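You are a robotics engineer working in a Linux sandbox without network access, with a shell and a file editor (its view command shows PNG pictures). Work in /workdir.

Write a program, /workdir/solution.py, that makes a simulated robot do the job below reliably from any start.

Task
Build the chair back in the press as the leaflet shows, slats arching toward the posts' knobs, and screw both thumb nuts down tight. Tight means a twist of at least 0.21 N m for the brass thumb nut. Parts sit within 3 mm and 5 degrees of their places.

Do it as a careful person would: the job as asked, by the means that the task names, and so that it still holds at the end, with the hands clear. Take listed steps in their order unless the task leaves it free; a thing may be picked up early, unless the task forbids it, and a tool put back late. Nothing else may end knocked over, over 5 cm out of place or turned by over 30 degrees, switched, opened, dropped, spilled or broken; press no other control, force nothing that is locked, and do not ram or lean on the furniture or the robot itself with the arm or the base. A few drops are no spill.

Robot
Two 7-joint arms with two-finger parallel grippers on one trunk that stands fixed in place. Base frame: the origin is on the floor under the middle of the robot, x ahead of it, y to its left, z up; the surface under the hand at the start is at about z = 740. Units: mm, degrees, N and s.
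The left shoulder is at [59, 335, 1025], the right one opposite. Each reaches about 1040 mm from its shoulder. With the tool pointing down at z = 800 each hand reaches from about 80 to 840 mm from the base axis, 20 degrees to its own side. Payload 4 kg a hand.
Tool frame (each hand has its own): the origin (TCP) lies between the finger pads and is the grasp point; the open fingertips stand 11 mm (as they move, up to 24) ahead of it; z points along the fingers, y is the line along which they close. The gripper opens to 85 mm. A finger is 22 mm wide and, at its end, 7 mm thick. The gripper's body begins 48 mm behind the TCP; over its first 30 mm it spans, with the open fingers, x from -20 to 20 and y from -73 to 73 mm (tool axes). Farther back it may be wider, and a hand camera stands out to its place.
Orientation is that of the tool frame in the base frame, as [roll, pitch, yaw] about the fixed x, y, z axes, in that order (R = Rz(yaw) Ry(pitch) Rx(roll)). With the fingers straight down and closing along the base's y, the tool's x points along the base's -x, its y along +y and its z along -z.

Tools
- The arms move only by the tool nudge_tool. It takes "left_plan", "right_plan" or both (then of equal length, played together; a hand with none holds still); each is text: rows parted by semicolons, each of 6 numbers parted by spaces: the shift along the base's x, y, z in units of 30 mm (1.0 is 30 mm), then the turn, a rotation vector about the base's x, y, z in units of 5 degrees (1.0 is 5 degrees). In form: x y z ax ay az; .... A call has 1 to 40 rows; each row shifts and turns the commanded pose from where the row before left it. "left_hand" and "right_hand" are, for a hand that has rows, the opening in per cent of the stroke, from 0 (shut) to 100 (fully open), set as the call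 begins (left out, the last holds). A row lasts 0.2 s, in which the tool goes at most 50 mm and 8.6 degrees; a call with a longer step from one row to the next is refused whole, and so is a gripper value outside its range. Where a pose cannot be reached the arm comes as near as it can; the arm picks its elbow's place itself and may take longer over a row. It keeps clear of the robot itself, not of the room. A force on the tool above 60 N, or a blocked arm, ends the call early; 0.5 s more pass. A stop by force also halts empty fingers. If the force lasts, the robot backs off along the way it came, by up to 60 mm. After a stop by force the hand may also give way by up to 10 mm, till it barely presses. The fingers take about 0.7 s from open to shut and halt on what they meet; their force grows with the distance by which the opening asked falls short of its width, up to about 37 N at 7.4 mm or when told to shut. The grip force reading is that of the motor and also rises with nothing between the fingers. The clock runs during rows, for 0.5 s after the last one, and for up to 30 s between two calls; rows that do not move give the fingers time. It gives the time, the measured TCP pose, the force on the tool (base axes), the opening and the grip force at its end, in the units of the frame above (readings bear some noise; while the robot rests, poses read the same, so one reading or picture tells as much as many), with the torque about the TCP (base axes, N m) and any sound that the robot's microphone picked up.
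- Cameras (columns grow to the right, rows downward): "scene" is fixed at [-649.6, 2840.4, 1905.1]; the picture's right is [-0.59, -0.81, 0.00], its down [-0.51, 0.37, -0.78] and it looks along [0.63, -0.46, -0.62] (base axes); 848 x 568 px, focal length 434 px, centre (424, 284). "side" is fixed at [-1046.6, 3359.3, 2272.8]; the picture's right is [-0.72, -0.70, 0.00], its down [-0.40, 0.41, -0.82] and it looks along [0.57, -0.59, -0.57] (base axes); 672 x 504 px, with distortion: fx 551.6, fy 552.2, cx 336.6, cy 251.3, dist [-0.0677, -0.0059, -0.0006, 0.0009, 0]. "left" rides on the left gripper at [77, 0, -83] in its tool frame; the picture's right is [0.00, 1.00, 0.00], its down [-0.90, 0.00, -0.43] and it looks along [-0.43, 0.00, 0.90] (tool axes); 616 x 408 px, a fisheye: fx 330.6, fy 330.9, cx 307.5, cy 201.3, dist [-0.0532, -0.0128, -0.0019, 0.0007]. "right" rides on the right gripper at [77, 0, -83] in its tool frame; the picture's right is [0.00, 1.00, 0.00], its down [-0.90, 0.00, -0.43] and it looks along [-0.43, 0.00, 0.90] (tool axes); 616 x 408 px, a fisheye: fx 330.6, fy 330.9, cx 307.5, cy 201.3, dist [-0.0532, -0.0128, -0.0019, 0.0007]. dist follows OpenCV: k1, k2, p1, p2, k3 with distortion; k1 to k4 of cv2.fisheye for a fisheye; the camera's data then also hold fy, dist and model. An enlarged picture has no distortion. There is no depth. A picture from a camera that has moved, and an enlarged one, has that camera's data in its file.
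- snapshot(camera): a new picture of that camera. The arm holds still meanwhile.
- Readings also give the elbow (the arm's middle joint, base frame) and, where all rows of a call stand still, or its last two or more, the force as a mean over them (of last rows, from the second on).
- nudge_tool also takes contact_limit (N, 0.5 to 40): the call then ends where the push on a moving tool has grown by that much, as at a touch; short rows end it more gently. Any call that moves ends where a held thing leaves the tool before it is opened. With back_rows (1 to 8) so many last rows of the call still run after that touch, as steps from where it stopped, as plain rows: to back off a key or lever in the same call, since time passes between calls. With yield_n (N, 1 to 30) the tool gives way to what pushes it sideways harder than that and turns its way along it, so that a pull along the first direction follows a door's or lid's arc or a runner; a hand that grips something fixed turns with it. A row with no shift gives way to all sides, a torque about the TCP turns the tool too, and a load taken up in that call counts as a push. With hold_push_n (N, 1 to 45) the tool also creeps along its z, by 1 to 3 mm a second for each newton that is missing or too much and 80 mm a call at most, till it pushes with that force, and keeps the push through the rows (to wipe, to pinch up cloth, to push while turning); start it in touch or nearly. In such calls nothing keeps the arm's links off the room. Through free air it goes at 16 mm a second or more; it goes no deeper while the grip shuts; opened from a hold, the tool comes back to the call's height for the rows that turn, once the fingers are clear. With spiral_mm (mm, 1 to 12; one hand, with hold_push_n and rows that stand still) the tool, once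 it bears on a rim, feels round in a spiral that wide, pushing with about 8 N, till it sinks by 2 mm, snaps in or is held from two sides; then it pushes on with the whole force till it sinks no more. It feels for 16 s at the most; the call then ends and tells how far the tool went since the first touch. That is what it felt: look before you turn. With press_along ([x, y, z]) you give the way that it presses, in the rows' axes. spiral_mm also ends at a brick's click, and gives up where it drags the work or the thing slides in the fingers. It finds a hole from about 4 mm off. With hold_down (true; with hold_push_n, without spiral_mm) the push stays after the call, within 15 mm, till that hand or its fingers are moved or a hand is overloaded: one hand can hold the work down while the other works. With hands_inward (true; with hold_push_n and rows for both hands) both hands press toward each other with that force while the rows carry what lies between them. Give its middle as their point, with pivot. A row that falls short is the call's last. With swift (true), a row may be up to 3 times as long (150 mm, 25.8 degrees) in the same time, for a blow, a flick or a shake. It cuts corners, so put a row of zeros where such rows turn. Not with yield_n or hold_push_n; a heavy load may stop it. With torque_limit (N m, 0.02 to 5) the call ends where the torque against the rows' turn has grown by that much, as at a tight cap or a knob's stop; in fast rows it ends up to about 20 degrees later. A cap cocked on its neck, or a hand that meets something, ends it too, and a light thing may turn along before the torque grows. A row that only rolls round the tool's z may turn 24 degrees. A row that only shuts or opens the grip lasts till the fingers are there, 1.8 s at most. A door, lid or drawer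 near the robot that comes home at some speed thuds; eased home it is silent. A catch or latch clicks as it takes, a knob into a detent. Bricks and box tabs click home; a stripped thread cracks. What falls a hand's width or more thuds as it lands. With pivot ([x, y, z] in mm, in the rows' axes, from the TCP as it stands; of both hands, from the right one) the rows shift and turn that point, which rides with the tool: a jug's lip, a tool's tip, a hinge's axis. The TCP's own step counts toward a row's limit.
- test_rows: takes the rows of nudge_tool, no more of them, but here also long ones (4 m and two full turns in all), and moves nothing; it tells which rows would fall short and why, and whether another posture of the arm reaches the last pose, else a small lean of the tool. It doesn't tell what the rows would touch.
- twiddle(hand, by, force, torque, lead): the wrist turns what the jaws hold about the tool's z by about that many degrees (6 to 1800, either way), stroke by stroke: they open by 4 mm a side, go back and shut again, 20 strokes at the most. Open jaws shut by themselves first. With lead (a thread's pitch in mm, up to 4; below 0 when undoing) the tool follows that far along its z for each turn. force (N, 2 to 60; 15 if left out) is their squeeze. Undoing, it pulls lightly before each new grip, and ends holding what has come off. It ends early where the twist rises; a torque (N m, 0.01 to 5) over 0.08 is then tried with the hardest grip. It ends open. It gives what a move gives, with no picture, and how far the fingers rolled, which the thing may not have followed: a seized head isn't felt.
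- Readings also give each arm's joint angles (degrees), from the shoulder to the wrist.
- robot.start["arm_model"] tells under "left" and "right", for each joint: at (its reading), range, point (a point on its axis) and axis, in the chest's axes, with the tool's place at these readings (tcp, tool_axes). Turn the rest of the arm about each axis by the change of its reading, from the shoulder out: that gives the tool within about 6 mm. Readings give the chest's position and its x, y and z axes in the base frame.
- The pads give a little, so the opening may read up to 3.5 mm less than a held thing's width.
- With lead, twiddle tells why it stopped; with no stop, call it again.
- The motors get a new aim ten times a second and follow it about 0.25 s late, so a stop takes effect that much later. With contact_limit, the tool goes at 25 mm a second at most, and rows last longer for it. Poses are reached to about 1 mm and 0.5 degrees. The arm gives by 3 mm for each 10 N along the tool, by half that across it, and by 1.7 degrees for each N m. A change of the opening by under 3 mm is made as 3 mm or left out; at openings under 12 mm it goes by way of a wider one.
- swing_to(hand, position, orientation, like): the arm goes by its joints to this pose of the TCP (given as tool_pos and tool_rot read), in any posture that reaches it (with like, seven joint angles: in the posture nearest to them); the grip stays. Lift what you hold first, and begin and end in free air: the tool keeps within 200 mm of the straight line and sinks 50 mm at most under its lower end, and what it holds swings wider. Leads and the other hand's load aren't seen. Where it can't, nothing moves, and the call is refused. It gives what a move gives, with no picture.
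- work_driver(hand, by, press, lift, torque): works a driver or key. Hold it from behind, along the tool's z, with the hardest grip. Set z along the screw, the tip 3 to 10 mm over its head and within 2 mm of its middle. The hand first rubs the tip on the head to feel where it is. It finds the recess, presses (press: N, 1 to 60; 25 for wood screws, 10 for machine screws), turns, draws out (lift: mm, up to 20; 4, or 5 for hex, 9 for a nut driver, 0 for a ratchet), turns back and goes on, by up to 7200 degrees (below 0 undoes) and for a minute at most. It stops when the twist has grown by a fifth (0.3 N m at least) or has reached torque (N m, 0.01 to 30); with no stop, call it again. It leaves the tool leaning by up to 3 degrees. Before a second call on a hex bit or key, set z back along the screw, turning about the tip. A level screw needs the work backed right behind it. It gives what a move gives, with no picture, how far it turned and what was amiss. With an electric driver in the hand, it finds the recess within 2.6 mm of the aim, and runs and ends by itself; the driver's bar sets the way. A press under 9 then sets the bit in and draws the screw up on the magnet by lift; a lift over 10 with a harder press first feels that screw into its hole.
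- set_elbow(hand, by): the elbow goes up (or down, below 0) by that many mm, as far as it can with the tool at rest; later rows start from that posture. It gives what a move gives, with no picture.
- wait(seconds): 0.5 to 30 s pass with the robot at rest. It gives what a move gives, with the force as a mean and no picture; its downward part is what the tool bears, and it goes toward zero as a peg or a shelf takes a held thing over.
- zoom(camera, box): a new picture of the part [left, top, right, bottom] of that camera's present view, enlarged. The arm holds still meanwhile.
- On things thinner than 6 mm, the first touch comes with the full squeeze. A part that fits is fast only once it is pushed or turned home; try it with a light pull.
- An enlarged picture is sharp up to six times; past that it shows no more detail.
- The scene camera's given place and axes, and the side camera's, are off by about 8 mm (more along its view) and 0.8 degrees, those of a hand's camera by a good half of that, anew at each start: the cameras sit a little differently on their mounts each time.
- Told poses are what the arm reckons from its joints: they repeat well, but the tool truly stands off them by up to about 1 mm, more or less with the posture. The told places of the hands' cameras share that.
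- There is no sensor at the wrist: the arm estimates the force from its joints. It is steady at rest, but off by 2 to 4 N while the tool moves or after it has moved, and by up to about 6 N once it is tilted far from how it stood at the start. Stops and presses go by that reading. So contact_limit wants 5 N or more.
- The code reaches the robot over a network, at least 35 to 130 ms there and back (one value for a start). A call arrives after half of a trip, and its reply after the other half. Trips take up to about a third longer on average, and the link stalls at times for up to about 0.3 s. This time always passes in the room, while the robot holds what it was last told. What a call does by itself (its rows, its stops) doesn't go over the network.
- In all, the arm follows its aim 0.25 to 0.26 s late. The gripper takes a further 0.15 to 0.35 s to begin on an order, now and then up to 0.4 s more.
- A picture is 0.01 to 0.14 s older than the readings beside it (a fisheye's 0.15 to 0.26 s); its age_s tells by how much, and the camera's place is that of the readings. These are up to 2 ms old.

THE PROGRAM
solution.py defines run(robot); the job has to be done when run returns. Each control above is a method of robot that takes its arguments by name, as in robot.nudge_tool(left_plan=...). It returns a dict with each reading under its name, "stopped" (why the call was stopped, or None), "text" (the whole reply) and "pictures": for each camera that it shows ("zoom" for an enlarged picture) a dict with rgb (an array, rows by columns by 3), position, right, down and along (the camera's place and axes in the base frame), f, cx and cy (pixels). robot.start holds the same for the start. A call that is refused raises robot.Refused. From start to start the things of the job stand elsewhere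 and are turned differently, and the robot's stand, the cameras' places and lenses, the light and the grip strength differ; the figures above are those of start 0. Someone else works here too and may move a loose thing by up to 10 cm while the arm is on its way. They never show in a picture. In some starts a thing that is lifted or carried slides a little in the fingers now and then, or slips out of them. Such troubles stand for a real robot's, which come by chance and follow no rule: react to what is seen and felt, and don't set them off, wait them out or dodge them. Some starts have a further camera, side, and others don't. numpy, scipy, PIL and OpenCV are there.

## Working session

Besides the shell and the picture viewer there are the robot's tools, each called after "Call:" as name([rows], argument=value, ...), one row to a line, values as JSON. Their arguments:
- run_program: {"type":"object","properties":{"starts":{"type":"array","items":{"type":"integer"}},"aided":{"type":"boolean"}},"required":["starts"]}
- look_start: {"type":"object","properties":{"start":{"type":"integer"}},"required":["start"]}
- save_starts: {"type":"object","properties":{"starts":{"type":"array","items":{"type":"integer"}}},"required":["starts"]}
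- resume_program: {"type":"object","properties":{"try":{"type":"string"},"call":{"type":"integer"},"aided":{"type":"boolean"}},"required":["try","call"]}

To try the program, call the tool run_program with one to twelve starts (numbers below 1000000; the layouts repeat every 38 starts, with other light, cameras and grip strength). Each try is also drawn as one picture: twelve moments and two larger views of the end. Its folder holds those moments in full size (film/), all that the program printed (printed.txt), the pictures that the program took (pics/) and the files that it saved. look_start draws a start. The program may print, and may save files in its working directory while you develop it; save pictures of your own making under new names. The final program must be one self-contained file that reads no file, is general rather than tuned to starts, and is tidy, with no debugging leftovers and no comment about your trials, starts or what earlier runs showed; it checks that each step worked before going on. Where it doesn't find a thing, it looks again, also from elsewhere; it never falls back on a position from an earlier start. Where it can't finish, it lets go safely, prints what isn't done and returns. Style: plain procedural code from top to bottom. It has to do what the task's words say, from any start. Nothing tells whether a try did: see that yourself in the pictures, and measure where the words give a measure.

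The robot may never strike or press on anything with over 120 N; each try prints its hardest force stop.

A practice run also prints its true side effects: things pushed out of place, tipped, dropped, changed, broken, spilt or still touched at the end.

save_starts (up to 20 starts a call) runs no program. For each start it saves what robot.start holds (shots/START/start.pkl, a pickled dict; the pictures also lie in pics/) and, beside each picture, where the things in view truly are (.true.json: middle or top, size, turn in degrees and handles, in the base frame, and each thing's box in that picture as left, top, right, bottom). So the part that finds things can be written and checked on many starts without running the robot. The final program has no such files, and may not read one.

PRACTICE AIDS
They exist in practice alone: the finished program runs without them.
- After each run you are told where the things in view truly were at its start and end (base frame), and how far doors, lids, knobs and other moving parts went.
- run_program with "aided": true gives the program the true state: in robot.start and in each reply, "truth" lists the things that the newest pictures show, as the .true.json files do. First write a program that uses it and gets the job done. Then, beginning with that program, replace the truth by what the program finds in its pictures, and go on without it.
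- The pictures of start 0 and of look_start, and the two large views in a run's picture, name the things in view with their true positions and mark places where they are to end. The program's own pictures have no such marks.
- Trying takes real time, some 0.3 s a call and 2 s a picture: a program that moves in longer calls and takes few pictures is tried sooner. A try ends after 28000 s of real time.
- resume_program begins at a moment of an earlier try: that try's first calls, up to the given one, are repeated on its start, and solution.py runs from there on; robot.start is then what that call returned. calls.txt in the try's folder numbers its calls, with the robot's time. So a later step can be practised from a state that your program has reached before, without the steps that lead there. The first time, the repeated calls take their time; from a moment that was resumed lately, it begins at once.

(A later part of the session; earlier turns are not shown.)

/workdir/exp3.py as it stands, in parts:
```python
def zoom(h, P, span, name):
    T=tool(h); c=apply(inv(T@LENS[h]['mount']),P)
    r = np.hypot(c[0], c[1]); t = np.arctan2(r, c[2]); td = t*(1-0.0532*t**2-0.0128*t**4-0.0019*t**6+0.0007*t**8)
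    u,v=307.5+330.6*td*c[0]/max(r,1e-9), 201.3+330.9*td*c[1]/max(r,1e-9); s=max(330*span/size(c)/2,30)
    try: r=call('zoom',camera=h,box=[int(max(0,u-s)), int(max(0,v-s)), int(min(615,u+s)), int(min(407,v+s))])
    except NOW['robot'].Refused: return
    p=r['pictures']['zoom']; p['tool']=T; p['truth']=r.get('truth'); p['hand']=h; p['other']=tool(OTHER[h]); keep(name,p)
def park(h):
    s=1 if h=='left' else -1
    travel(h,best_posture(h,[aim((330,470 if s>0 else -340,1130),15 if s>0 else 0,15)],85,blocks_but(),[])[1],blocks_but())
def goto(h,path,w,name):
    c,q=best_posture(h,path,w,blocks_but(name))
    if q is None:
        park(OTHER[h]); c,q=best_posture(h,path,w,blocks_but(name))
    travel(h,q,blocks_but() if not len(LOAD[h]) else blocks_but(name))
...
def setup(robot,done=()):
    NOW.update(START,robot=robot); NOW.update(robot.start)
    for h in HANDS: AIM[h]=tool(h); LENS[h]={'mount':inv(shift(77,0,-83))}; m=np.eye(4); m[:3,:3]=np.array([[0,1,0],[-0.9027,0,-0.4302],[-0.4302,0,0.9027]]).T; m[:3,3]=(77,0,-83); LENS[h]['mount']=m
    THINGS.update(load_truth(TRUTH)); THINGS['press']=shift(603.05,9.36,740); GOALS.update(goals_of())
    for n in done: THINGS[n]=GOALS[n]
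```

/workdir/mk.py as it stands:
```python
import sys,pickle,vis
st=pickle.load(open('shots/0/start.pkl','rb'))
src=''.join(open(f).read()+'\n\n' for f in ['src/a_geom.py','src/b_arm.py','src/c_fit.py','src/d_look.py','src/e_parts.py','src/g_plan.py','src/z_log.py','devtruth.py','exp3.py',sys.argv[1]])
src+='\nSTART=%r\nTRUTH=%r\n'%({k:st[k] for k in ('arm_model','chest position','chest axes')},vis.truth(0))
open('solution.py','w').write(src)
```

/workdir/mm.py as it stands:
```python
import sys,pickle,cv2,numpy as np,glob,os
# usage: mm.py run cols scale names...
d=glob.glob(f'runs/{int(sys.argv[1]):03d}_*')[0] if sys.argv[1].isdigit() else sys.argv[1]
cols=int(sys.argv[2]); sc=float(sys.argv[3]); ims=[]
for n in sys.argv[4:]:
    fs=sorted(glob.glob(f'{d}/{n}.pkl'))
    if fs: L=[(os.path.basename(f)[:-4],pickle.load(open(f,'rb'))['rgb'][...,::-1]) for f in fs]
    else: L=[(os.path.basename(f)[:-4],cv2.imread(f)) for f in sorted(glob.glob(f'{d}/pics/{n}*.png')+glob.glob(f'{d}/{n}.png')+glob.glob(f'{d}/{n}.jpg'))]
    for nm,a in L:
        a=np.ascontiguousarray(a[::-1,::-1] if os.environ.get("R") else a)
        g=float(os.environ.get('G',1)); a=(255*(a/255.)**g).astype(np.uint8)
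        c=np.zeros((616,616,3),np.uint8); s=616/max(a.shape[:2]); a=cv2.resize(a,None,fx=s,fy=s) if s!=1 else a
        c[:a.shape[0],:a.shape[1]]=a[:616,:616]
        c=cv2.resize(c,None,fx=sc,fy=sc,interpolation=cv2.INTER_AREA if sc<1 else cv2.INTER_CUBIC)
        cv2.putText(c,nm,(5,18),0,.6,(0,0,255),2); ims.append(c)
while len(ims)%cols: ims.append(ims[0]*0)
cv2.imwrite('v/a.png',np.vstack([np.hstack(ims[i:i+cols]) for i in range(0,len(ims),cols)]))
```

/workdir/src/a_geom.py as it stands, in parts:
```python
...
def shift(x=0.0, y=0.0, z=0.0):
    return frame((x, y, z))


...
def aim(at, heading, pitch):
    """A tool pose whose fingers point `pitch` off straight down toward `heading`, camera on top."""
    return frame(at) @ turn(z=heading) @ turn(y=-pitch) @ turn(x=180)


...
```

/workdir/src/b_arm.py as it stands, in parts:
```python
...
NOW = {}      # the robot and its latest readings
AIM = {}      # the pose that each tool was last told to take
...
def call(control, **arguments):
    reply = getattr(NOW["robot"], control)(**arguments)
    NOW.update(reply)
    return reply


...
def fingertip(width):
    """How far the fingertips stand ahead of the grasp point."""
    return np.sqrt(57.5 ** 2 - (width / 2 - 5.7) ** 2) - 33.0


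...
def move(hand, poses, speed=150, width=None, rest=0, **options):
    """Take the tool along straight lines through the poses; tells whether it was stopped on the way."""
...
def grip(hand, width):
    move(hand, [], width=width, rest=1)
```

```bash
cd /workdir; cat runs/022_start0/printed.txt | grep -v "left_hand': 49\|230.0, 977" | cut -c1-170 | head -72; python3 mm.py 22 4 0.5 n_a n_b n_c 's_*'
```

```text
   #1 557s nudge r [412.2, -404.1, 815.5] [179.8, -49.8, -81.7] F [-1.1, 1.8, -0.8] T [-0.29, -0.09, -0.15] w 47.7 J [75, 90, 90, 125, -58, 49, -42]   
== nut 1 right 3.135257844696201 31
   #2 559s swing r [481.0, -307.4, 809.2] [179.6, -50.1, -71.5] F [-0.6, -0.8, 1.4] T [0.03, -0.18, -0.34] w 47.7 J [80, 84, 83, 112, -45, 48, -59] dq 1.9  
   #3 560s nudge r [497.3, -359.3, 764.4] [179.6, -50.1, -71.6] F [-0.4, 1.2, 1.1] T [-0.09, 0.05, -0.28] w 47.7 J [72, 86, 76, 114, -52, 37, -54]  {'right_hand': 55.29} 
   #4 562s nudge r [497.1, -358.9, 764.6] [179.7, -50.1, -71.6] F [-0.3, 1.2, 0.7] T [-0.13, 0.05, -0.31] w 30.7 J [72, 86, 76, 114, -52, 37, -54]  {'right_hand': 0.0} 
   #5 563s nudge r [497.4, -359.1, 804.9] [179.6, -50.0, -71.6] F [-0.8, -0.4, -1.2] T [-0.16, -0.22, -0.27] w 30.7 J [73, 83, 81, 114, -49, 40, -51]   
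   #6 565s swing l [330.1, 470.3, 1129.6] [179.7, -15.0, 15.0] F [0.0, -3.4, 0.8] T [0.72, 0.02, 0.26] w 46.2 J [-29, -12, 2, 103, -4, 74, 17] dq 1.1  
   #7 569s swing r [504.3, -77.8, 1042.1] [168.8, -38.7, -19.9] F [1.2, -0.8, -0.3] T [-0.13, 0.17, -0.2] w 30.7 J [95, 44, 80, 89, -9, 60, -47] dq 1.6  
   #8 571s swing r [590.0, 246.5, 1042.1] [179.9, -50.0, 15.0] F [2.3, -3.6, -0.9] T [0.22, 0.42, 0.34] w 30.7 J [79, 49, 45, 62, -1, 37, -42] dq 0.4  
   #9 572s nudge r [590.5, 245.9, 1018.9] [179.9, -50.0, 15.0] F [1.8, -2.4, -0.5] T [0.1, 0.39, 0.29] w 30.7 J [80, 50, 45, 64, -1, 34, -43]   
   #11 575s nudge r [589.4, 246.2, 1000.4] [179.9, -50.1, 15.0] F [-0.4, -2.6, 2.4] T [0.24, 0.33, 0.31] w 30.7 J [80, 51, 45, 66, -1, 32, -44]  {'contact_limit': 6} 
      T brass thumb nut [603.0, 250.0, 983.0] 30.0 0
   #13 576s nudge r [590.3, 245.5, 998.5] [179.9, -50.1, 15.0] F [2.0, -2.9, 0.5] T [0.19, 0.44, 0.21] w 47.4 J [80, 51, 45, 66, -1, 31, -44]  {'right_hand': 55.29} 
   #14 578s nudge r [538.6, 230.8, 1043.7] [179.9, -50.1, 15.0] F [2.5, -2.8, 0.3] T [0.13, 0.44, 0.18] w 47.4 J [88, 45, 49, 72, 0, 34, -46]   
      T brass thumb nut [603.0, 250.0, 983.0] 30.0 0
   #16 580s swing r [553.8, -157.4, 1080.4] [-177.6, -23.4, -2.2] F [2.0, -1.4, 0.9] T [0.1, 0.6, -0.21] w 47.4 J [44, 14, 27, 89, 0, 54, -21] dq 2.0  
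   #17 583s swing r [329.6, -340.0, 1129.8] [179.9, -15.2, -0.1] F [2.7, -0.2, 1.0] T [0.14, 0.43, -0.11] w 47.4 J [-1, -17, 1, 107, 0, 75, 2] dq 0.4  
   #18 589s swing l [577.3, 222.9, 1053.6] [-179.8, -29.8, 44.6] F [-0.8, 0.5, -0.6] T [0.31, 0.11, 0.16] w 46.6 J [43, 23, 23, 85, 20, 63, -75] dq 1.9  
   #20 591s nudge l [597.5, 244.6, 1000.9] [-179.8, -29.7, 45.2] F [-0.4, -1.0, -0.3] T [0.53, -0.06, 0.44] w 42.9 J [40, 27, 23, 89, 20, 54, -75]   
   #21 593s nudge l [597.9, 244.5, 1001.2] [-179.7, -29.7, 45.1] F [-1.5, 0.1, 0.4] T [0.48, 0.08, 0.49] w 30.7 J [39, 27, 23, 88, 20, 54, -75]  {'left_hand': 0.0} 
   #22 598s nudge l [601.0, 256.4, 1001.1] [-180.0, -30.0, -75.0] F [0.3, -1.5, 1.3] T [0.19, -0.18, 0.04] w 30.7 J [-29, 35, -35, 80, -10, 62, 80]   
      T brass thumb nut [603.0, 250.0, 983.0] -91.0 0
   #25 605s nudge l [597.8, 244.0, 1000.9] [180.0, -30.2, 45.0] F [-0.8, -0.8, 0.3] T [0.26, -0.05, 0.35] w 42.2 J [40, 27, 24, 89, 20, 53, -75]   
   #26 607s nudge l [597.8, 244.3, 1001.0] [-179.9, -30.2, 44.9] F [-1.9, -0.1, 0.0] T [0.33, -0.07, 0.37] w 30.7 J [40, 27, 24, 89, 20, 53, -75]  {'left_hand': 0.0} 
   #27 613s nudge l [600.8, 256.6, 1001.1] [-180.0, -30.1, -75.1] F [1.2, 1.3, 0.8] T [-0.1, -0.02, -0.07] w 30.7 J [-29, 35, -35, 80, -10, 62, 80]   
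   #29 619s nudge l [597.2, 244.2, 1000.9] [179.8, -29.9, 44.9] F [1.3, -0.3, 1.5] T [0.1, 0.19, 0.3] w 42.2 J [40, 26, 24, 89, 19, 53, -74]   
   #30 621s nudge l [597.1, 244.3, 1000.9] [179.9, -29.9, 44.9] F [0.4, -0.1, 1.7] T [0.15, 0.15, 0.35] w 30.7 J [40, 26, 24, 89, 19, 53, -74]  {'left_hand': 0.0} 
   #31 626s nudge l [600.9, 256.8, 1000.8] [179.7, -30.0, -74.8] F [-3.5, 0.0, 0.4] T [0.13, -0.31, 0.03] w 30.7 J [-28, 35, -34, 80, -10, 62, 80]   
   #33 633s nudge l [597.9, 244.5, 1000.7] [179.9, -30.1, 45.1] F [0.1, 0.9, -0.2] T [0.2, 0.22, 0.32] w 42.2 J [40, 27, 24, 89, 19, 53, -75]   
   #34 634s nudge l [597.9, 244.7, 1000.8] [-179.8, -30.1, 45.0] F [-2.0, 1.2, 0.3] T [0.28, 0.17, 0.34] w 30.7 J [40, 27, 24, 89, 20, 53, -75]  {'left_hand': 0.0} 
   #35 640s nudge l [601.0, 256.2, 1000.7] [180.0, -30.3, -74.7] F [0.9, -0.1, 4.3] T [0.15, -0.26, -0.05] w 30.7 J [-29, 35, -35, 80, -11, 61, 80]   
      T brass thumb nut [603.0, 250.0, 982.0] -90.0 0
   #38 646s nudge l [598.1, 244.1, 1000.1] [179.9, -29.9, 44.8] F [0.6, -3.2, 0.2] T [0.7, 0.22, 0.56] w 42.2 J [40, 27, 24, 89, 19, 53, -74]   
   #39 648s nudge l [597.7, 244.3, 999.7] [180.0, -29.9, 44.8] F [-1.1, -2.9, -0.1] T [0.7, 0.21, 0.5] w 30.7 J [40, 27, 24, 89, 19, 53, -74]  {'left_hand': 0.0} 
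   #40 654s nudge l [601.0, 256.5, 999.6] [179.8, -29.9, -75.0] F [-4.5, 1.3, 1.2] T [-0.1, -0.16, 0.01] w 30.7 J [-28, 35, -34, 80, -11, 62, 80]   
   #42 661s nudge l [598.0, 244.3, 999.7] [179.7, -30.0, 45.1] F [0.1, -0.9, -1.4] T [0.4, 0.08, 0.35] w 42.2 J [41, 27, 25, 89, 19, 53, -74]   
   #43 663s nudge l [597.6, 244.5, 999.6] [179.8, -30.0, 45.1] F [-1.3, -0.7, -1.3] T [0.47, 0.08, 0.33] w 30.7 J [41, 27, 25, 89, 19, 53, -74]  {'left_hand': 0.0} 
   #44 668s nudge l [601.0, 256.3, 999.4] [179.7, -29.9, -74.6] F [1.0, -0.8, -1.5] T [-0.04, -0.2, -0.05] w 30.7 J [-28, 35, -34, 80, -11, 62, 80]   
   #46 675s nudge l [597.3, 244.5, 999.3] [179.8, -30.1, 45.1] F [0.6, 1.5, -0.2] T [0.15, 0.18, 0.29] w 42.2 J [41, 27, 25, 89, 19, 53, -74]   
   #47 676s nudge l [597.3, 244.4, 999.1] [179.9, -30.1, 45.1] F [0.2, 1.7, 0.1] T [0.08, 0.12, 0.23] w 30.7 J [41, 27, 25, 89, 19, 53, -74]  {'left_hand': 0.0} 
   #48 682s nudge l [601.0, 256.7, 998.7] [179.8, -30.2, -75.0] F [-0.1, 1.5, 1.0] T [-0.09, 0.02, -0.11] w 30.7 J [-29, 35, -34, 80, -11, 62, 80]   
      T brass thumb nut [603.0, 250.0, 980.0] -91.0 0
   #51 688s nudge l [597.3, 243.7, 999.3] [-180.0, -29.8, 45.1] F [0.1, 0.2, -1.6] T [0.29, 0.07, 0.12] w 42.2 J [41, 27, 25, 89, 19, 53, -74]   
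   #52 690s nudge l [597.3, 243.9, 999.4] [-179.9, -29.9, 45.1] F [-0.2, 0.7, -1.3] T [0.27, 0.09, 0.1] w 30.7 J [41, 27, 25, 89, 19, 53, -74]  {'left_hand': 0.0} 
   #53 696s nudge l [600.7, 257.0, 999.0] [180.0, -29.9, -75.0] F [-3.5, 2.6, 2.2] T [-0.16, -0.43, 0.07] w 30.7 J [-28, 35, -34, 80, -11, 61, 80]   
   #55 702s nudge l [597.8, 244.3, 998.5] [179.8, -30.1, 45.2] F [0.5, -1.6, -0.4] T [0.46, 0.21, 0.36] w 42.2 J [41, 27, 25, 89, 19, 53, -74]   
   #56 703s nudge l [597.6, 244.5, 998.6] [179.9, -30.1, 45.2] F [-0.3, -0.6, 0.0] T [0.43, 0.21, 0.38] w 30.7 J [41, 27, 25, 89, 19, 53, -74]  {'left_hand': 0.0} 
   #57 709s nudge l [601.1, 256.1, 998.5] [179.9, -30.1, -75.0] F [-0.3, -2.2, 3.6] T [0.37, -0.28, 0.03] w 30.7 J [-28, 35, -33, 80, -12, 61, 81]   
   #59 716s nudge l [597.7, 243.9, 998.5] [-180.0, -29.9, 45.0] F [-0.8, -0.1, -1.0] T [0.25, 0.04, 0.18] w 42.2 J [42, 27, 26, 89, 18, 53, -73]   
   #60 717s nudge l [597.5, 244.1, 998.7] [-179.9, -29.9, 45.0] F [-1.5, 0.2, -0.9] T [0.25, 0.0, 0.13] w 30.7 J [42, 27, 26, 89, 18, 53, -73]  {'left_hand': 0.0} 
   #61 722s nudge l [600.8, 256.8, 998.4] [-179.9, -30.1, -75.2] F [-2.7, 4.2, 2.1] T [-0.43, -0.18, -0.13] w 30.7 J [-28, 35, -34, 80, -11, 61, 81]   
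      T brass thumb nut [603.0, 250.0, 979.0] -91.0 0
   #64 729s nudge l [597.6, 244.0, 997.7] [179.8, -30.1, 45.3] F [1.1, -0.9, -0.1] T [0.42, 0.18, 0.38] w 42.2 J [42, 27, 26, 90, 18, 52, -74]   
   #65 731s nudge l [597.4, 244.4, 997.7] [179.9, -30.1, 45.3] F [0.2, -0.1, 0.1] T [0.43, 0.2, 0.4] w 31.1 J [42, 27, 26, 90, 18, 53, -74]  {'left_hand': 0.0} 
   #66 737s nudge l [601.0, 256.8, 997.8] [179.7, -30.0, -74.8] F [1.4, 2.1, 0.2] T [-0.18, 0.14, -0.2] w 31.1 J [-28, 35, -34, 80, -11, 61, 80]   
   #68 743s nudge l [598.1, 244.4, 996.9] [179.7, -29.8, 45.3] F [1.0, -2.3, 0.8] T [0.46, 0.47, 0.51] w 42.2 J [41, 27, 26, 90, 18, 52, -74]   
   #69 744s nudge l [597.8, 244.7, 996.9] [180.0, -29.8, 45.1] F [0.7, -1.7, 0.7] T [0.49, 0.33, 0.38] w 31.1 J [41, 27, 26, 89, 18, 53, -73]  {'left_hand': 0.0} 
   #70 750s nudge l [601.1, 256.3, 996.9] [179.9, -29.9, -75.1] F [1.4, -0.1, -1.0] T [-0.05, -0.1, -0.13] w 30.7 J [-28, 35, -34, 80, -11, 61, 80]   
   #72 756s nudge l [598.0, 244.0, 996.9] [179.7, -30.2, 45.4] F [3.1, -1.4, -0.1] T [0.43, 0.6, 0.48] w 42.2 J [42, 27, 27, 90, 18, 52, -74]   
   #73 758s nudge l [597.5, 244.2, 997.0] [-179.9, -30.2, 44.7] F [4.2, -1.8, -0.4] T [0.62, 0.73, 0.54] w 31.1 J [42, 27, 27, 90, 18, 52, -74]  {'left_hand': 0.0} 
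   #74 764s nudge l [600.9, 256.3, 997.1] [-180.0, -29.8, -74.8] F [1.1, -0.3, 3.2] T [0.03, -0.13, -0.05] w 31.1 J [-28, 35, -34, 80, -11, 61, 80]   
      T brass thumb nut [603.0, 250.0, 978.0] -91.0 0
   #77 770s nudge l [597.9, 243.9, 996.6] [179.7, -30.3, 45.2] F [-1.0, -0.1, 0.9] T [0.22, -0.02, 0.17] w 42.2 J [42, 27, 27, 90, 18, 52, -74]   
   #78 772s nudge l [597.3, 244.0, 996.4] [179.8, -29.9, 45.2] F [-3.0, 0.2, 1.4] T [0.39, 0.09, 0.17] w 31.1 J [42, 27, 26, 90, 18, 52, -74]  {'left_hand': 0.0} 
   #79 778s nudge l [600.8, 257.1, 996.3] [179.8, -29.9, -74.8] F [-3.1, 0.5, -0.8] T [-0.09, -0.24, -0.02] w 30.7 J [-28, 35, -34, 80, -11, 61, 80]   
   #81 784s nudge l [597.8, 244.1, 996.5] [179.7, -30.0, 45.3] F [0.8, 0.3, -0.5] T [0.21, 0.25, 0.14] w 42.2 J [42, 27, 27, 90, 18, 52, -74]   
   #82 786s nudge l [597.1, 244.0, 996.6] [179.9, -29.9, 45.2] F [-1.0, 1.7, 0.9] T [0.2, 0.32, 0.17] w 31.1 J [42, 27, 27, 90, 18, 52, -74]  {'left_hand': 0.0} 
   #83 792s nudge l [600.8, 257.0, 996.1] [179.9, -30.0, -75.0] F [-3.4, 1.7, 0.8] T [-0.16, -0.35, -0.06] w 30.7 J [-28, 35, -34, 80, -10, 61, 80]   
   #85 798s nudge l [597.4, 243.9, 995.9] [179.7, -30.1, 45.3] F [1.0, -2.4, 0.4] T [0.5, 0.36, 0.36] w 42.5 J [42, 27, 27, 90, 18, 52, -74]   
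```

```bash
cd /workdir; cat > e8.py <<'E'
def run(robot):
    setup(robot)
    h='left'; R=(603,249.36,990)
    def at(hd,z): return aim((603,249.36,z),hd,30)@shift(x=2.5,z=5-fingertip(31))
    z=978.5; hs=np.arange(45,-76,-10); move(h,[at(45,z)],80)
    n=0
    for k in range(4):
        grip(h,0)
        for a in hs[2::2]:
            move(h,[at(a+10,z),at(a,z)],rest=2)
            if k>0: zoom(h,R,70,'s_%02d'%n); n+=1; print('       ',[(t['name'][:9],t['centre'][2],t['yaw']) for t in NOW['truth'] if t['name'][:5] in('brass','press','steel')])
        grip(h,42); move(h,[at(a,z) for a in hs[::-1][1:]])
E
python3 mk.py e8.py
```

```text
(no output)
```

Call:
resume_program(try="022_start0", call=349, aided=true)

```text
start 0: the program ran to its end; ended at 874 s after 55 calls; force stops 0; side effects: none; picture: runs/023_start0/film.png
truly, at the start (base frame, mm): ash chair post middle [361.0, -34.0, 754.0], turned -92.0 degrees; ash chair post middle [419.0, 93.0, 754.0], turned -89.0 degrees; short oak rung middle [450.0, 454.0, 818.0], turned -90.0 degrees; short oak rung middle [505.0, 454.0, 818.0], turned -90.0 degrees; short oak rung middle [560.0, 454.0, 818.0], turned -90.0 degrees; arched cherry slat middle [451.0, 382.0, 818.0], turned -90.0 degrees; arched cherry slat middle [506.0, 382.0, 818.0], turned -90.0 degrees; arched cherry slat middle [561.0, 382.0, 818.0], turned -90.0 degrees; walnut saddle block middle [436.0, -351.0, 752.0], turned -29.0 degrees; walnut saddle block middle [341.0, -377.0, 752.0], turned -174.0 degrees; press bar middle [521.0, 27.0, 750.0], turned -88.0 degrees; steel washer middle [621.0, -319.0, 756.0], turned -107.0 degrees; steel washer middle [601.0, -386.0, 756.0], turned -107.0 degrees; brass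 thumb nut middle [357.0, -292.0, 747.0], turned -87.0 degrees; brass thumb nut middle [414.0, -417.0, 747.0], turned -67.0 degrees
truly, at the end (base frame, mm): ash chair post middle [603.0, 3.0, 782.0], turned -90.0 degrees; ash chair post middle [603.0, 3.0, 920.0], turned -90.0 degrees; short oak rung middle [603.0, 170.0, 851.0], turned -135.0 degrees; short oak rung middle [603.0, 110.0, 851.0], turned -150.0 degrees; short oak rung middle [603.0, 50.0, 851.0], turned -150.0 degrees; arched cherry slat middle [603.0, -21.0, 851.0], turned -90.0 degrees; arched cherry slat middle [603.0, -81.0, 851.0], turned -90.0 degrees; arched cherry slat middle [603.0, -141.0, 851.0], turned -90.0 degrees; walnut saddle block middle [603.0, 139.0, 934.0], turned 90.0 degrees; walnut saddle block middle [603.0, -105.0, 934.0], turned 90.0 degrees; press bar middle [603.0, 10.0, 956.0], turned -90.0 degrees; steel washer middle [603.0, 251.0, 967.0], turned -44.0 degrees; steel washer middle [603.0, -230.0, 968.0], turned -50.0 degrees; brass thumb nut middle [603.0, -230.0, 977.0], turned 38.0 degrees; brass thumb nut middle [603.0, 250.0, 976.0], turned -76.0 degrees; parts block middle [505.0, 421.0, 751.0], turned -90.0 degrees
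dge l [600.9, 256.4, 995.7] [-179.9, -30.0, -74.9] F [-1.3, -3.3, -0.8] T [0.05, -0.07, -0.13] w 30.7 J [-28, 35, -33, 81, -11, 61, 81]   
        [('press bar', 956.0, -90.0), ('steel was', 967.0, -44.0), ('brass thu', 976.0, 29.0)]
   #39 850s nudge l [601.3, 256.8, 995.9] [-179.9, -30.0, -74.9] F [0.9, -1.1, -0.6] T [0.04, -0.06, -0.21] w 42.5 J [-28, 35, -33, 80, -11, 61, 81]  {'left_hand': 49.41} 
   #40 855s nudge l [598.0, 244.9, 996.5] [-179.9, -30.2, 44.7] F [0.2, 0.7, -1.0] T [0.19, 0.03, 0.15] w 42.5 J [42, 27, 28, 90, 18, 52, -73]   
   #41 856s nudge l [598.0, 244.8, 996.3] [-179.8, -30.2, 44.7] F [-0.3, 0.2, -0.6] T [0.27, 0.01, 0.16] w 30.7 J [42, 27, 28, 90, 18, 52, -73]  {'left_hand': 0.0} 
   #42 858s nudge l [596.5, 246.6, 996.3] [-179.8, -29.9, 24.8] F [0.9, -0.4, -0.3] T [0.15, 0.18, 0.3] w 30.7 J [36, 21, 21, 98, 18, 40, -54]   
        [('press bar', 956.0, -90.0), ('steel was', 967.0, -44.0), ('brass thu', 976.0, 9.0)]
   #44 860s nudge l [596.1, 248.9, 996.2] [-179.8, -29.9, 5.0] F [0.8, -0.6, 0.6] T [0.55, 0.31, 0.51] w 30.7 J [21, 17, 10, 104, 11, 30, -25]   
        [('press bar', 956.0, -90.0), ('steel was', 967.0, -44.0), ('brass thu', 976.0, -11.0)]
   #46 862s nudge l [596.3, 251.3, 996.0] [-179.9, -30.1, -14.7] F [0.1, -1.5, -0.3] T [0.46, 0.04, 0.32] w 30.7 J [0, 16, -6, 104, -4, 28, 11]   
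        [('press bar', 956.0, -90.0), ('steel was', 967.0, -44.0), ('brass thu', 976.0, -30.0)]
   #48 864s nudge l [597.3, 253.2, 996.1] [-179.9, -29.9, -34.6] F [0.3, -2.9, 0.1] T [0.59, 0.03, 0.37] w 30.7 J [-17, 20, -21, 100, -14, 35, 43]   
        [('press bar', 956.0, -90.0), ('steel was', 967.0, -44.0), ('brass thu', 976.0, -49.0)]
   #50 866s nudge l [599.0, 254.8, 995.7] [180.0, -29.9, -54.3] F [-0.1, -3.5, -1.3] T [-0.09, 0.05, 0.56] w 31.1 J [-26, 27, -29, 92, -16, 47, 65]   
        [('press bar', 956.0, -90.0), ('steel was', 967.0, -44.0), ('brass thu', 976.0, -67.0)]
   #52 867s nudge l [600.6, 256.6, 995.9] [-179.8, -29.7, -74.7] F [-1.3, -0.3, -0.8] T [-0.12, 0.21, 0.11] w 31.8 J [-28, 35, -33, 81, -11, 61, 80]   
        [('press bar', 956.0, -90.0), ('steel was', 967.0, -44.0), ('brass thu', 976.0, -76.0)]
   #54 869s nudge l [601.0, 256.5, 996.0] [-179.8, -29.7, -75.2] F [1.3, -0.4, -0.4] T [0.04, 0.09, -0.07] w 42.2 J [-28, 35, -33, 80, -11, 61, 81]  {'left_hand': 49.41} 
   #55 874s nudge l [598.3, 244.2, 996.5] [-179.5, -29.9, 44.7] F [0.9, 0.0, -0.4] T [0.31, 0.29, 0.42] w 42.2 J [42, 28, 27, 89, 17, 53, -73]
```

```bash
cd /workdir; cat runs/023_start0/printed.txt | sed 's/J \[[^]]*\]//' | cut -c1-200 | head -72
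```

```text
   #1 799s nudge l [597.9, 245.1, 995.8] [-179.6, -30.0, 44.9] F [1.5, -1.9, 0.1] T [0.49, 0.36, 0.37] w 42.2    
   #2 801s nudge l [598.2, 245.0, 996.1] [-179.6, -30.0, 44.5] F [2.2, -1.5, 1.6] T [0.4, 0.43, 0.31] w 30.7   {'left_hand': 0.0} 
   #3 802s nudge l [596.8, 246.8, 995.9] [-179.6, -30.1, 24.5] F [1.5, -0.6, -1.5] T [0.48, 0.16, 0.36] w 30.7    
   #4 804s nudge l [596.1, 248.9, 995.9] [-179.7, -30.1, 4.6] F [0.1, -1.0, 0.5] T [0.22, -0.04, 0.35] w 30.7    
   #5 806s nudge l [596.6, 251.2, 995.7] [-179.7, -30.1, -15.2] F [0.1, 1.5, 0.9] T [0.17, 0.18, 0.16] w 30.7    
   #6 808s nudge l [597.3, 253.0, 995.7] [-179.7, -30.2, -35.3] F [-0.5, 0.8, 0.3] T [0.21, -0.17, 0.14] w 30.7    
   #7 810s nudge l [599.0, 254.7, 995.8] [-179.8, -30.2, -55.2] F [-2.0, -3.3, 0.0] T [0.25, -0.24, 0.0] w 30.7    
   #8 811s nudge l [601.0, 256.0, 995.8] [-179.8, -30.1, -75.5] F [-3.2, -2.3, -1.3] T [0.09, -0.43, 0.02] w 30.7    
   #9 812s nudge l [601.7, 256.7, 995.9] [-179.8, -30.1, -75.5] F [-1.3, -0.5, -2.1] T [0.03, -0.46, -0.11] w 42.2   {'left_hand': 49.41} 
   #10 818s nudge l [598.1, 244.7, 995.8] [-179.5, -29.9, 44.6] F [-1.1, -2.0, 0.2] T [0.5, -0.05, 0.42] w 42.2    
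   #11 819s nudge l [597.9, 244.8, 995.8] [-179.6, -30.0, 44.6] F [-1.3, -1.3, 0.3] T [0.44, -0.01, 0.43] w 30.7   {'left_hand': 0.0} 
   #12 821s nudge l [596.6, 246.6, 995.7] [-179.6, -30.0, 24.9] F [1.8, -0.8, -1.4] T [0.6, 0.21, 0.52] w 30.7    
        [('press bar', 956.0, -90.0), ('steel was', 967.0, -44.0), ('brass thu', 977.0, -111.0)]
   #14 823s nudge l [596.1, 248.8, 995.6] [-179.7, -30.0, 4.7] F [0.1, -0.1, 0.9] T [0.46, 0.14, 0.08] w 30.7    
        [('press bar', 956.0, -90.0), ('steel was', 967.0, -44.0), ('brass thu', 977.0, -131.0)]
   #16 824s nudge l [596.3, 251.2, 995.8] [-179.7, -30.1, -15.4] F [-0.9, 1.0, 0.3] T [0.31, -0.09, 0.18] w 30.7    
        [('press bar', 956.0, -90.0), ('steel was', 967.0, -44.0), ('brass thu', 977.0, -151.0)]
   #18 826s nudge l [597.1, 253.3, 995.7] [-179.7, -30.1, -35.2] F [3.6, -0.9, 1.7] T [0.38, 0.38, -0.13] w 30.7    
        [('press bar', 956.0, -90.0), ('steel was', 967.0, -44.0), ('brass thu', 976.0, -171.0)]
   #20 828s nudge l [598.9, 255.0, 995.7] [-179.7, -30.1, -55.3] F [-1.7, -2.4, 0.9] T [0.13, -0.03, -0.04] w 30.7    
        [('press bar', 956.0, -90.0), ('steel was', 967.0, -44.0), ('brass thu', 976.0, 169.0)]
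   #22 830s nudge l [601.0, 255.7, 995.6] [-179.7, -30.1, -75.5] F [-3.0, -3.1, 0.5] T [0.1, -0.3, 0.11] w 30.7    
        [('press bar', 956.0, -90.0), ('steel was', 967.0, -44.0), ('brass thu', 976.0, 149.0)]
   #24 831s nudge l [601.4, 256.6, 995.8] [-179.7, -30.1, -75.5] F [0.0, -1.4, -0.2] T [0.01, -0.17, 0.04] w 42.2   {'left_hand': 49.41} 
   #25 836s nudge l [597.8, 244.3, 995.9] [-179.7, -29.7, 44.7] F [1.8, -0.1, 2.8] T [0.08, 0.56, 0.41] w 42.2    
   #26 838s nudge l [597.6, 244.4, 996.0] [-179.6, -29.7, 44.6] F [0.6, 0.0, 3.0] T [0.18, 0.52, 0.41] w 31.1   {'left_hand': 0.0} 
   #27 839s nudge l [596.3, 246.4, 995.7] [-179.6, -29.7, 24.8] F [1.0, -0.8, 1.1] T [0.38, 0.26, 0.28] w 31.1    
        [('press bar', 956.0, -90.0), ('steel was', 967.0, -44.0), ('brass thu', 976.0, 129.0)]
   #29 841s nudge l [595.6, 249.0, 995.7] [-179.7, -29.7, 4.5] F [-1.1, -2.5, 1.1] T [0.33, 0.07, 0.19] w 31.1    
        [('press bar', 956.0, -90.0), ('steel was', 967.0, -44.0), ('brass thu', 976.0, 108.0)]
   #31 843s nudge l [595.9, 251.2, 995.8] [-179.8, -29.9, -15.3] F [-0.6, -0.8, 0.6] T [0.31, 0.25, 0.34] w 31.1    
        [('press bar', 956.0, -90.0), ('steel was', 967.0, -44.0), ('brass thu', 976.0, 88.0)]
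   #33 845s nudge l [597.0, 253.6, 995.7] [-179.9, -30.0, -35.1] F [2.1, 1.0, 1.2] T [0.05, 0.11, -0.05] w 31.1    
        [('press bar', 956.0, -90.0), ('steel was', 967.0, -44.0), ('brass thu', 976.0, 69.0)]
   #35 846s nudge l [598.7, 255.1, 995.9] [-179.9, -30.0, -55.1] F [-1.6, -3.3, 1.3] T [0.31, -0.01, -0.03] w 31.1    
        [('press bar', 956.0, -90.0), ('steel was', 967.0, -44.0), ('brass thu', 976.0, 49.0)]
   #37 848s nudge l [600.9, 256.4, 995.7] [-179.9, -30.0, -74.9] F [-1.3, -3.3, -0.8] T [0.05, -0.07, -0.13] w 30.7    
        [('press bar', 956.0, -90.0), ('steel was', 967.0, -44.0), ('brass thu', 976.0, 29.0)]
   #39 850s nudge l [601.3, 256.8, 995.9] [-179.9, -30.0, -74.9] F [0.9, -1.1, -0.6] T [0.04, -0.06, -0.21] w 42.5   {'left_hand': 49.41} 
   #40 855s nudge l [598.0, 244.9, 996.5] [-179.9, -30.2, 44.7] F [0.2, 0.7, -1.0] T [0.19, 0.03, 0.15] w 42.5    
   #41 856s nudge l [598.0, 244.8, 996.3] [-179.8, -30.2, 44.7] F [-0.3, 0.2, -0.6] T [0.27, 0.01, 0.16] w 30.7   {'left_hand': 0.0} 
   #42 858s nudge l [596.5, 246.6, 996.3] [-179.8, -29.9, 24.8] F [0.9, -0.4, -0.3] T [0.15, 0.18, 0.3] w 30.7    
        [('press bar', 956.0, -90.0), ('steel was', 967.0, -44.0), ('brass thu', 976.0, 9.0)]
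   #44 860s nudge l [596.1, 248.9, 996.2] [-179.8, -29.9, 5.0] F [0.8, -0.6, 0.6] T [0.55, 0.31, 0.51] w 30.7    
        [('press bar', 956.0, -90.0), ('steel was', 967.0, -44.0), ('brass thu', 976.0, -11.0)]
   #46 862s nudge l [596.3, 251.3, 996.0] [-179.9, -30.1, -14.7] F [0.1, -1.5, -0.3] T [0.46, 0.04, 0.32] w 30.7    
        [('press bar', 956.0, -90.0), ('steel was', 967.0, -44.0), ('brass thu', 976.0, -30.0)]
   #48 864s nudge l [597.3, 253.2, 996.1] [-179.9, -29.9, -34.6] F [0.3, -2.9, 0.1] T [0.59, 0.03, 0.37] w 30.7    
        [('press bar', 956.0, -90.0), ('steel was', 967.0, -44.0), ('brass thu', 976.0, -49.0)]
   #50 866s nudge l [599.0, 254.8, 995.7] [180.0, -29.9, -54.3] F [-0.1, -3.5, -1.3] T [-0.09, 0.05, 0.56] w 31.1    
        [('press bar', 956.0, -90.0), ('steel was', 967.0, -44.0), ('brass thu', 976.0, -67.0)]
   #52 867s nudge l [600.6, 256.6, 995.9] [-179.8, -29.7, -74.7] F [-1.3, -0.3, -0.8] T [-0.12, 0.21, 0.11] w 31.8    
        [('press bar', 956.0, -90.0), ('steel was', 967.0, -44.0), ('brass thu', 976.0, -76.0)]
   #54 869s nudge l [601.0, 256.5, 996.0] [-179.8, -29.7, -75.2] F [1.3, -0.4, -0.4] T [0.04, 0.09, -0.07] w 42.2   {'left_hand': 49.41} 
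   #55 874s nudge l [598.3, 244.2, 996.5] [-179.5, -29.9, 44.7] F [0.9, 0.0, -0.4] T [0.31, 0.29, 0.42] w 42.2    
```

```bash
cd /workdir; cat > e8.py <<'E'
def run(robot):
    setup(robot,['post lower','rung 0','rung 1','rung 2','slat 0','slat 1','slat 2','post upper','saddle 0','saddle 1','bar 0'])
    h='left'; R=(603,249.36,990)
    def at(hd,z,p=30,y=249.36): return aim((603,y,z),hd,p)@shift(x=5*np.sin(np.radians(p)),z=5-fingertip(31))
    def say(R): zoom(h,R,70,'s'); print('       ',[(t['name'][:9],t['centre'][2],t['yaw']) for t in NOW['truth'] if t['name'][:5] in('brass','press')])
    z=977; move(h,[at(45,z)],80)
    grip(h,0)
    for a in range(40,9,-5):
        move(h,[at(a,z)],rest=1); say(R)
    call('wait',seconds=2); print(NOW['left_ft_torque']); grip(h,42)
    move(h,[AIM[h]@shift(z=-60)]); park(h)
    h='right'; R=(603,-230.64,990)
    goto(h,[at(53,z,0,R[1])@shift(z=-60),at(53,z,0,R[1]),at(-100,z,0,R[1])],42,'nut 0'); move(h,[at(53,z,0,R[1])],80)
    grip(h,0)
    for a in range(48,-20,-5):
        move(h,[at(a,z,0,R[1])],rest=1); say(R)
    grip(h,42)
    for t in (0.25,0.4,0.7):
        call('twiddle',hand=h,by=120,lead=1.25,torque=t,force=40); say(R)
E
python3 mk.py e8.py
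```

```text
(no output)
```

Call:
resume_program(try="023_start0", call=404, aided=true)

```text
start 0: the program ran to its end; ended at 961 s after 58 calls; force stops 0; side effects: none; picture: runs/024_start0/film.png
truly, at the start (base frame, mm): ash chair post middle [361.0, -34.0, 754.0], turned -92.0 degrees; ash chair post middle [419.0, 93.0, 754.0], turned -89.0 degrees; short oak rung middle [450.0, 454.0, 818.0], turned -90.0 degrees; short oak rung middle [505.0, 454.0, 818.0], turned -90.0 degrees; short oak rung middle [560.0, 454.0, 818.0], turned -90.0 degrees; arched cherry slat middle [451.0, 382.0, 818.0], turned -90.0 degrees; arched cherry slat middle [506.0, 382.0, 818.0], turned -90.0 degrees; arched cherry slat middle [561.0, 382.0, 818.0], turned -90.0 degrees; walnut saddle block middle [436.0, -351.0, 752.0], turned -29.0 degrees; walnut saddle block middle [341.0, -377.0, 752.0], turned -174.0 degrees; press bar middle [521.0, 27.0, 750.0], turned -88.0 degrees; steel washer middle [621.0, -319.0, 756.0], turned -107.0 degrees; steel washer middle [601.0, -386.0, 756.0], turned -107.0 degrees; brass thumb nut middle [357.0, -292.0, 747.0], turned -87.0 degrees; brass thumb nut middle [414.0, -417.0, 747.0], turned -67.0 degrees
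truly, at the end (base frame, mm): ash chair post middle [603.0, 3.0, 782.0], turned -90.0 degrees; ash chair post middle [603.0, 3.0, 920.0], turned -90.0 degrees; short oak rung middle [603.0, 170.0, 850.0], turned -135.0 degrees; short oak rung middle [603.0, 110.0, 851.0], turned -150.0 degrees; short oak rung middle [603.0, 50.0, 851.0], turned -150.0 degrees; arched cherry slat middle [603.0, -21.0, 851.0], turned -90.0 degrees; arched cherry slat middle [603.0, -81.0, 851.0], turned -90.0 degrees; arched cherry slat middle [603.0, -141.0, 851.0], turned -90.0 degrees; walnut saddle block middle [603.0, 139.0, 933.0], turned 90.0 degrees; walnut saddle block middle [602.0, -105.0, 934.0], turned 90.0 degrees; press bar middle [602.0, 10.0, 955.0], turned -90.0 degrees; steel washer middle [602.0, -230.0, 967.0], turned -51.0 degrees; brass thumb nut middle [603.0, -230.0, 976.0], turned 90.0 degrees; brass thumb nut middle [603.0, 250.0, 976.0], turned -78.0 degrees; washer rest middle [611.0, -352.0, 747.0], turned -107.0 degrees; leaflet middle [828.0, -194.0, 873.0], turned -93.0 degrees
30.7 J [15, 35, 9, 66, -5, 79, 1]   
        [('press bar', 956.0, -90.0), ('brass thu', 977.0, -6.0), ('brass thu', 976.0, -78.0)]
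   #42 907s nudge r [602.6, -230.0, 995.3] [-180.0, 0.2, 3.2] F [-1.5, 1.5, 1.3] T [-0.01, 0.29, 0.03] w 30.7 J [15, 35, 10, 66, -6, 79, -2]   
        [('press bar', 956.0, -90.0), ('brass thu', 977.0, -11.0), ('brass thu', 976.0, -78.0)]
   #44 908s nudge r [602.6, -230.0, 995.3] [-180.0, 0.3, -1.7] F [-2.8, 0.5, 1.0] T [0.13, 0.26, 0.18] w 30.7 J [16, 35, 11, 66, -6, 79, -7]   
        [('press bar', 956.0, -90.0), ('brass thu', 977.0, -16.0), ('brass thu', 976.0, -78.0)]
   #46 909s nudge r [602.6, -230.0, 995.3] [-180.0, 0.3, -6.7] F [-2.8, 1.1, 1.2] T [0.04, 0.33, 0.1] w 30.7 J [16, 35, 12, 66, -7, 79, -11]   
        [('press bar', 956.0, -90.0), ('brass thu', 977.0, -21.0), ('brass thu', 976.0, -78.0)]
   #48 910s nudge r [602.7, -229.9, 995.2] [180.0, 0.3, -11.7] F [-2.0, 1.3, 1.6] T [-0.01, 0.38, 0.0] w 30.7 J [18, 35, 15, 66, -9, 79, -15]   
        [('press bar', 956.0, -90.0), ('brass thu', 977.0, -26.0), ('brass thu', 976.0, -78.0)]
   #50 911s nudge r [602.6, -229.9, 995.2] [179.9, 0.2, -16.5] F [-1.9, 1.9, 1.8] T [-0.07, 0.39, 0.16] w 30.7 J [18, 35, 16, 66, -9, 79, -20]   
        [('press bar', 956.0, -90.0), ('brass thu', 977.0, -31.0), ('brass thu', 976.0, -78.0)]
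   #52 912s nudge r [603.1, -230.8, 995.4] [179.9, 0.2, -17.0] F [0.2, 0.3, 1.3] T [0.01, 0.39, -0.06] w 42.2 J [18, 35, 16, 66, -9, 79, -20]  {'right_hand': 49.41} 
   #53 922s twidd r [602.7, -230.0, 995.4] [-179.8, -0.1, -136.9] F [0.8, -1.1, 1.2] T [0.27, 0.09, -0.22] w 47.4 J [28, 37, 35, 67, -21, 81, -132]  {'by': 120, 'lead': 1.25, 'torque': 0.25, 'force': 40} fingers rolled: 120.0 | strokes: 2
        [('press bar', 956.0, -90.0), ('brass thu', 976.0, -151.0), ('brass thu', 976.0, -78.0)]
   #55 943s twidd r [603.1, -230.0, 995.4] [-179.9, 0.0, -136.6] F [1.8, 0.3, 1.5] T [0.08, 0.45, -0.07] w 47.4 J [26, 37, 32, 67, -19, 80, -133]  {'by': 120, 'lead': 1.25, 'torque': 0.4, 'force': 40} fingers rolled: 120.0 | strokes: 2
        [('press bar', 955.0, -90.0), ('brass thu', 976.0, 91.0), ('brass thu', 976.0, -78.0)]
   #57 961s twidd r [602.2, -230.8, 994.7] [-179.9, -0.1, -135.9] F [0.6, 0.3, 1.6] T [0.11, 0.19, -0.19] w 47.4 J [26, 37, 31, 67, -18, 80, -133]  {'by': 120, 'lead': 1.25, 'torque': 0.7, 'force': 40} fingers rolled: 120.0 | strokes: 2
        [('press bar', 955.0, -90.0), ('brass thu', 976.0, 90.0), ('brass thu', 976.0, -78.0)]
```

```bash
cd /workdir; cat runs/024_start0/printed.txt | sed 's/J \[[^]]*\]//' | cut -c1-330 | head -62
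```

```text
   #1 875s nudge l [597.6, 244.7, 994.0] [179.9, -30.0, 45.0] F [0.5, -0.7, 0.3] T [0.38, 0.34, 0.35] w 42.2    
   #2 876s nudge l [597.6, 244.6, 994.1] [179.8, -30.0, 45.0] F [1.0, -0.1, 0.7] T [0.17, 0.24, 0.25] w 31.8   {'left_hand': 0.0} 
   #3 878s nudge l [597.6, 245.0, 993.7] [179.7, -30.0, 40.5] F [1.2, 0.2, 1.3] T [0.29, 0.25, 0.5] w 31.8    
        [('press bar', 956.0, -90.0), ('brass thu', 977.0, 38.0), ('brass thu', 976.0, -76.0)]
   #5 878s nudge l [597.8, 246.3, 993.6] [179.6, -30.1, 35.1] F [1.4, 1.0, 1.1] T [0.2, 0.17, 0.4] w 31.4    
        [('press bar', 956.0, -90.0), ('brass thu', 977.0, 38.0), ('brass thu', 976.0, -76.0)]
   #7 880s nudge l [596.5, 245.9, 993.8] [179.6, -30.3, 30.5] F [-0.7, 0.6, 1.3] T [0.19, 0.12, 0.31] w 31.1    
        [('press bar', 956.0, -90.0), ('brass thu', 977.0, 38.0), ('brass thu', 976.0, -76.0)]
   #9 880s nudge l [597.2, 247.0, 993.8] [179.7, -30.2, 25.8] F [-0.1, 1.3, 0.6] T [0.02, -0.06, 0.66] w 31.1    
        [('press bar', 956.0, -90.0), ('brass thu', 977.0, 38.0), ('brass thu', 976.0, -77.0)]
   #11 882s nudge l [597.0, 247.5, 993.7] [179.6, -30.3, 20.9] F [1.7, 0.2, 0.1] T [0.19, 0.05, 0.49] w 31.4    
        [('press bar', 956.0, -90.0), ('brass thu', 977.0, 38.0), ('brass thu', 976.0, -77.0)]
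   #13 882s nudge l [597.3, 248.2, 993.3] [179.8, -30.3, 15.6] F [3.8, -0.3, -0.1] T [0.26, -0.07, 0.44] w 31.8    
        [('press bar', 956.0, -90.0), ('brass thu', 977.0, 38.0), ('brass thu', 976.0, -78.0)]
   #15 884s nudge l [597.6, 248.9, 993.1] [179.5, -30.1, 10.8] F [5.3, -2.2, -0.1] T [0.6, 0.03, 0.47] w 31.8    
        [('press bar', 956.0, -90.0), ('brass thu', 977.0, 38.0), ('brass thu', 976.0, -78.0)]
[0.65, 0.0, 0.4]
   #18 888s nudge l [597.6, 248.8, 993.0] [179.5, -30.2, 10.7] F [-0.2, -2.3, 0.0] T [0.6, 0.12, 0.3] w 41.4   {'left_hand': 49.41} 
   #19 889s nudge l [566.1, 243.5, 1045.3] [179.8, -30.0, 10.0] F [1.7, -1.7, -1.2] T [0.48, 0.26, 0.26] w 41.4    
   #20 891s swing l [329.6, 470.1, 1129.9] [-179.9, -15.1, 14.8] F [1.0, -0.7, 1.9] T [0.46, 0.23, 0.0] w 41.4  dq 2.5  
   #21 894s swing r [603.1, -230.0, 1055.5] [180.0, 0.2, 53.1] F [-0.2, -0.4, 1.6] T [0.03, 0.24, -0.18] w 47.4  dq 0.6  
   #22 896s nudge r [602.9, -230.4, 995.3] [180.0, 0.1, 53.0] F [0.8, -1.1, 1.1] T [0.25, 0.39, -0.16] w 47.4    
   #23 897s nudge r [602.7, -230.3, 995.5] [180.0, 0.1, 53.0] F [-0.3, -0.8, 0.5] T [0.26, 0.33, -0.21] w 30.7   {'right_hand': 0.0} 
   #24 898s nudge r [602.7, -230.3, 995.5] [180.0, 0.1, 48.3] F [-0.6, 0.0, 1.2] T [0.01, 0.13, -0.04] w 30.7    
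        [('press bar', 956.0, -90.0), ('brass thu', 977.0, 33.0), ('brass thu', 976.0, -78.0)]
   #26 899s nudge r [602.7, -230.2, 995.4] [180.0, 0.1, 43.2] F [-1.4, 0.2, 0.8] T [0.01, 0.4, 0.07] w 30.7    
        [('press bar', 956.0, -90.0), ('brass thu', 977.0, 28.0), ('brass thu', 976.0, -78.0)]
   #28 900s nudge r [602.7, -230.2, 995.4] [180.0, 0.1, 38.4] F [-1.6, 1.0, 1.3] T [-0.04, 0.36, 0.04] w 30.7    
        [('press bar', 956.0, -90.0), ('brass thu', 977.0, 24.0), ('brass thu', 976.0, -78.0)]
   #30 901s nudge r [602.6, -230.2, 995.4] [-180.0, 0.1, 33.1] F [-2.6, 0.6, 0.7] T [-0.01, 0.28, 0.09] w 30.7    
        [('press bar', 956.0, -90.0), ('brass thu', 977.0, 18.0), ('brass thu', 976.0, -78.0)]
   #32 902s nudge r [602.6, -230.2, 995.4] [179.9, 0.1, 28.2] F [-1.9, 1.3, 1.2] T [-0.03, 0.34, 0.08] w 30.7    
        [('press bar', 956.0, -90.0), ('brass thu', 977.0, 13.0), ('brass thu', 976.0, -78.0)]
   #34 903s nudge r [602.6, -230.1, 995.4] [179.9, 0.1, 23.4] F [-2.0, 0.9, 1.4] T [-0.02, 0.3, 0.08] w 30.7    
        [('press bar', 956.0, -90.0), ('brass thu', 977.0, 9.0), ('brass thu', 976.0, -78.0)]
   #36 904s nudge r [602.6, -230.1, 995.4] [179.9, 0.2, 18.3] F [-2.7, 1.7, 1.1] T [-0.06, 0.16, 0.17] w 30.7    
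        [('press bar', 956.0, -90.0), ('brass thu', 977.0, 4.0), ('brass thu', 976.0, -78.0)]
   #38 905s nudge r [602.6, -230.1, 995.3] [179.9, 0.2, 13.3] F [-2.2, 0.3, 1.6] T [0.08, 0.24, 0.09] w 30.7    
        [('press bar', 956.0, -90.0), ('brass thu', 977.0, -1.0), ('brass thu', 976.0, -78.0)]
   #40 906s nudge r [602.6, -230.1, 995.3] [180.0, 0.2, 8.2] F [-2.0, 1.0, 1.6] T [-0.06, 0.23, -0.03] w 30.7    
        [('press bar', 956.0, -90.0), ('brass thu', 977.0, -6.0), ('brass thu', 976.0, -78.0)]
   #42 907s nudge r [602.6, -230.0, 995.3] [-180.0, 0.2, 3.2] F [-1.5, 1.5, 1.3] T [-0.01, 0.29, 0.03] w 30.7    
        [('press bar', 956.0, -90.0), ('brass thu', 977.0, -11.0), ('brass thu', 976.0, -78.0)]
   #44 908s nudge r [602.6, -230.0, 995.3] [-180.0, 0.3, -1.7] F [-2.8, 0.5, 1.0] T [0.13, 0.26, 0.18] w 30.7    
        [('press bar', 956.0, -90.0), ('brass thu', 977.0, -16.0), ('brass thu', 976.0, -78.0)]
   #46 909s nudge r [602.6, -230.0, 995.3] [-180.0, 0.3, -6.7] F [-2.8, 1.1, 1.2] T [0.04, 0.33, 0.1] w 30.7    
        [('press bar', 956.0, -90.0), ('brass thu', 977.0, -21.0), ('brass thu', 976.0, -78.0)]
   #48 910s nudge r [602.7, -229.9, 995.2] [180.0, 0.3, -11.7] F [-2.0, 1.3, 1.6] T [-0.01, 0.38, 0.0] w 30.7    
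        [('press bar', 956.0, -90.0), ('brass thu', 977.0, -26.0), ('brass thu', 976.0, -78.0)]
   #50 911s nudge r [602.6, -229.9, 995.2] [179.9, 0.2, -16.5] F [-1.9, 1.9, 1.8] T [-0.07, 0.39, 0.16] w 30.7    
        [('press bar', 956.0, -90.0), ('brass thu', 977.0, -31.0), ('brass thu', 976.0, -78.0)]
   #52 912s nudge r [603.1, -230.8, 995.4] [179.9, 0.2, -17.0] F [0.2, 0.3, 1.3] T [0.01, 0.39, -0.06] w 42.2   {'right_hand': 49.41} 
   #53 922s twidd r [602.7, -230.0, 995.4] [-179.8, -0.1, -136.9] F [0.8, -1.1, 1.2] T [0.27, 0.09, -0.22] w 47.4   {'by': 120, 'lead': 1.25, 'torque': 0.25, 'force': 40} fingers rolled: 120.0 | strokes: 2
        [('press bar', 956.0, -90.0), ('brass thu', 976.0, -151.0), ('brass thu', 976.0, -78.0)]
   #55 943s twidd r [603.1, -230.0, 995.4] [-179.9, 0.0, -136.6] F [1.8, 0.3, 1.5] T [0.08, 0.45, -0.07] w 47.4   {'by': 120, 'lead': 1.25, 'torque': 0.4, 'force': 40} fingers rolled: 120.0 | strokes: 2
        [('press bar', 955.0, -90.0), ('brass thu', 976.0, 91.0), ('brass thu', 976.0, -78.0)]
   #57 961s twidd r [602.2, -230.8, 994.7] [-179.9, -0.1, -135.9] F [0.6, 0.3, 1.6] T [0.11, 0.19, -0.19] w 47.4   {'by': 120, 'lead': 1.25, 'torque': 0.7, 'force': 40} fingers rolled: 120.0 | strokes: 2
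        [('press bar', 955.0, -90.0), ('brass thu', 976.0, 90.0), ('brass thu', 976.0, -78.0)]
```

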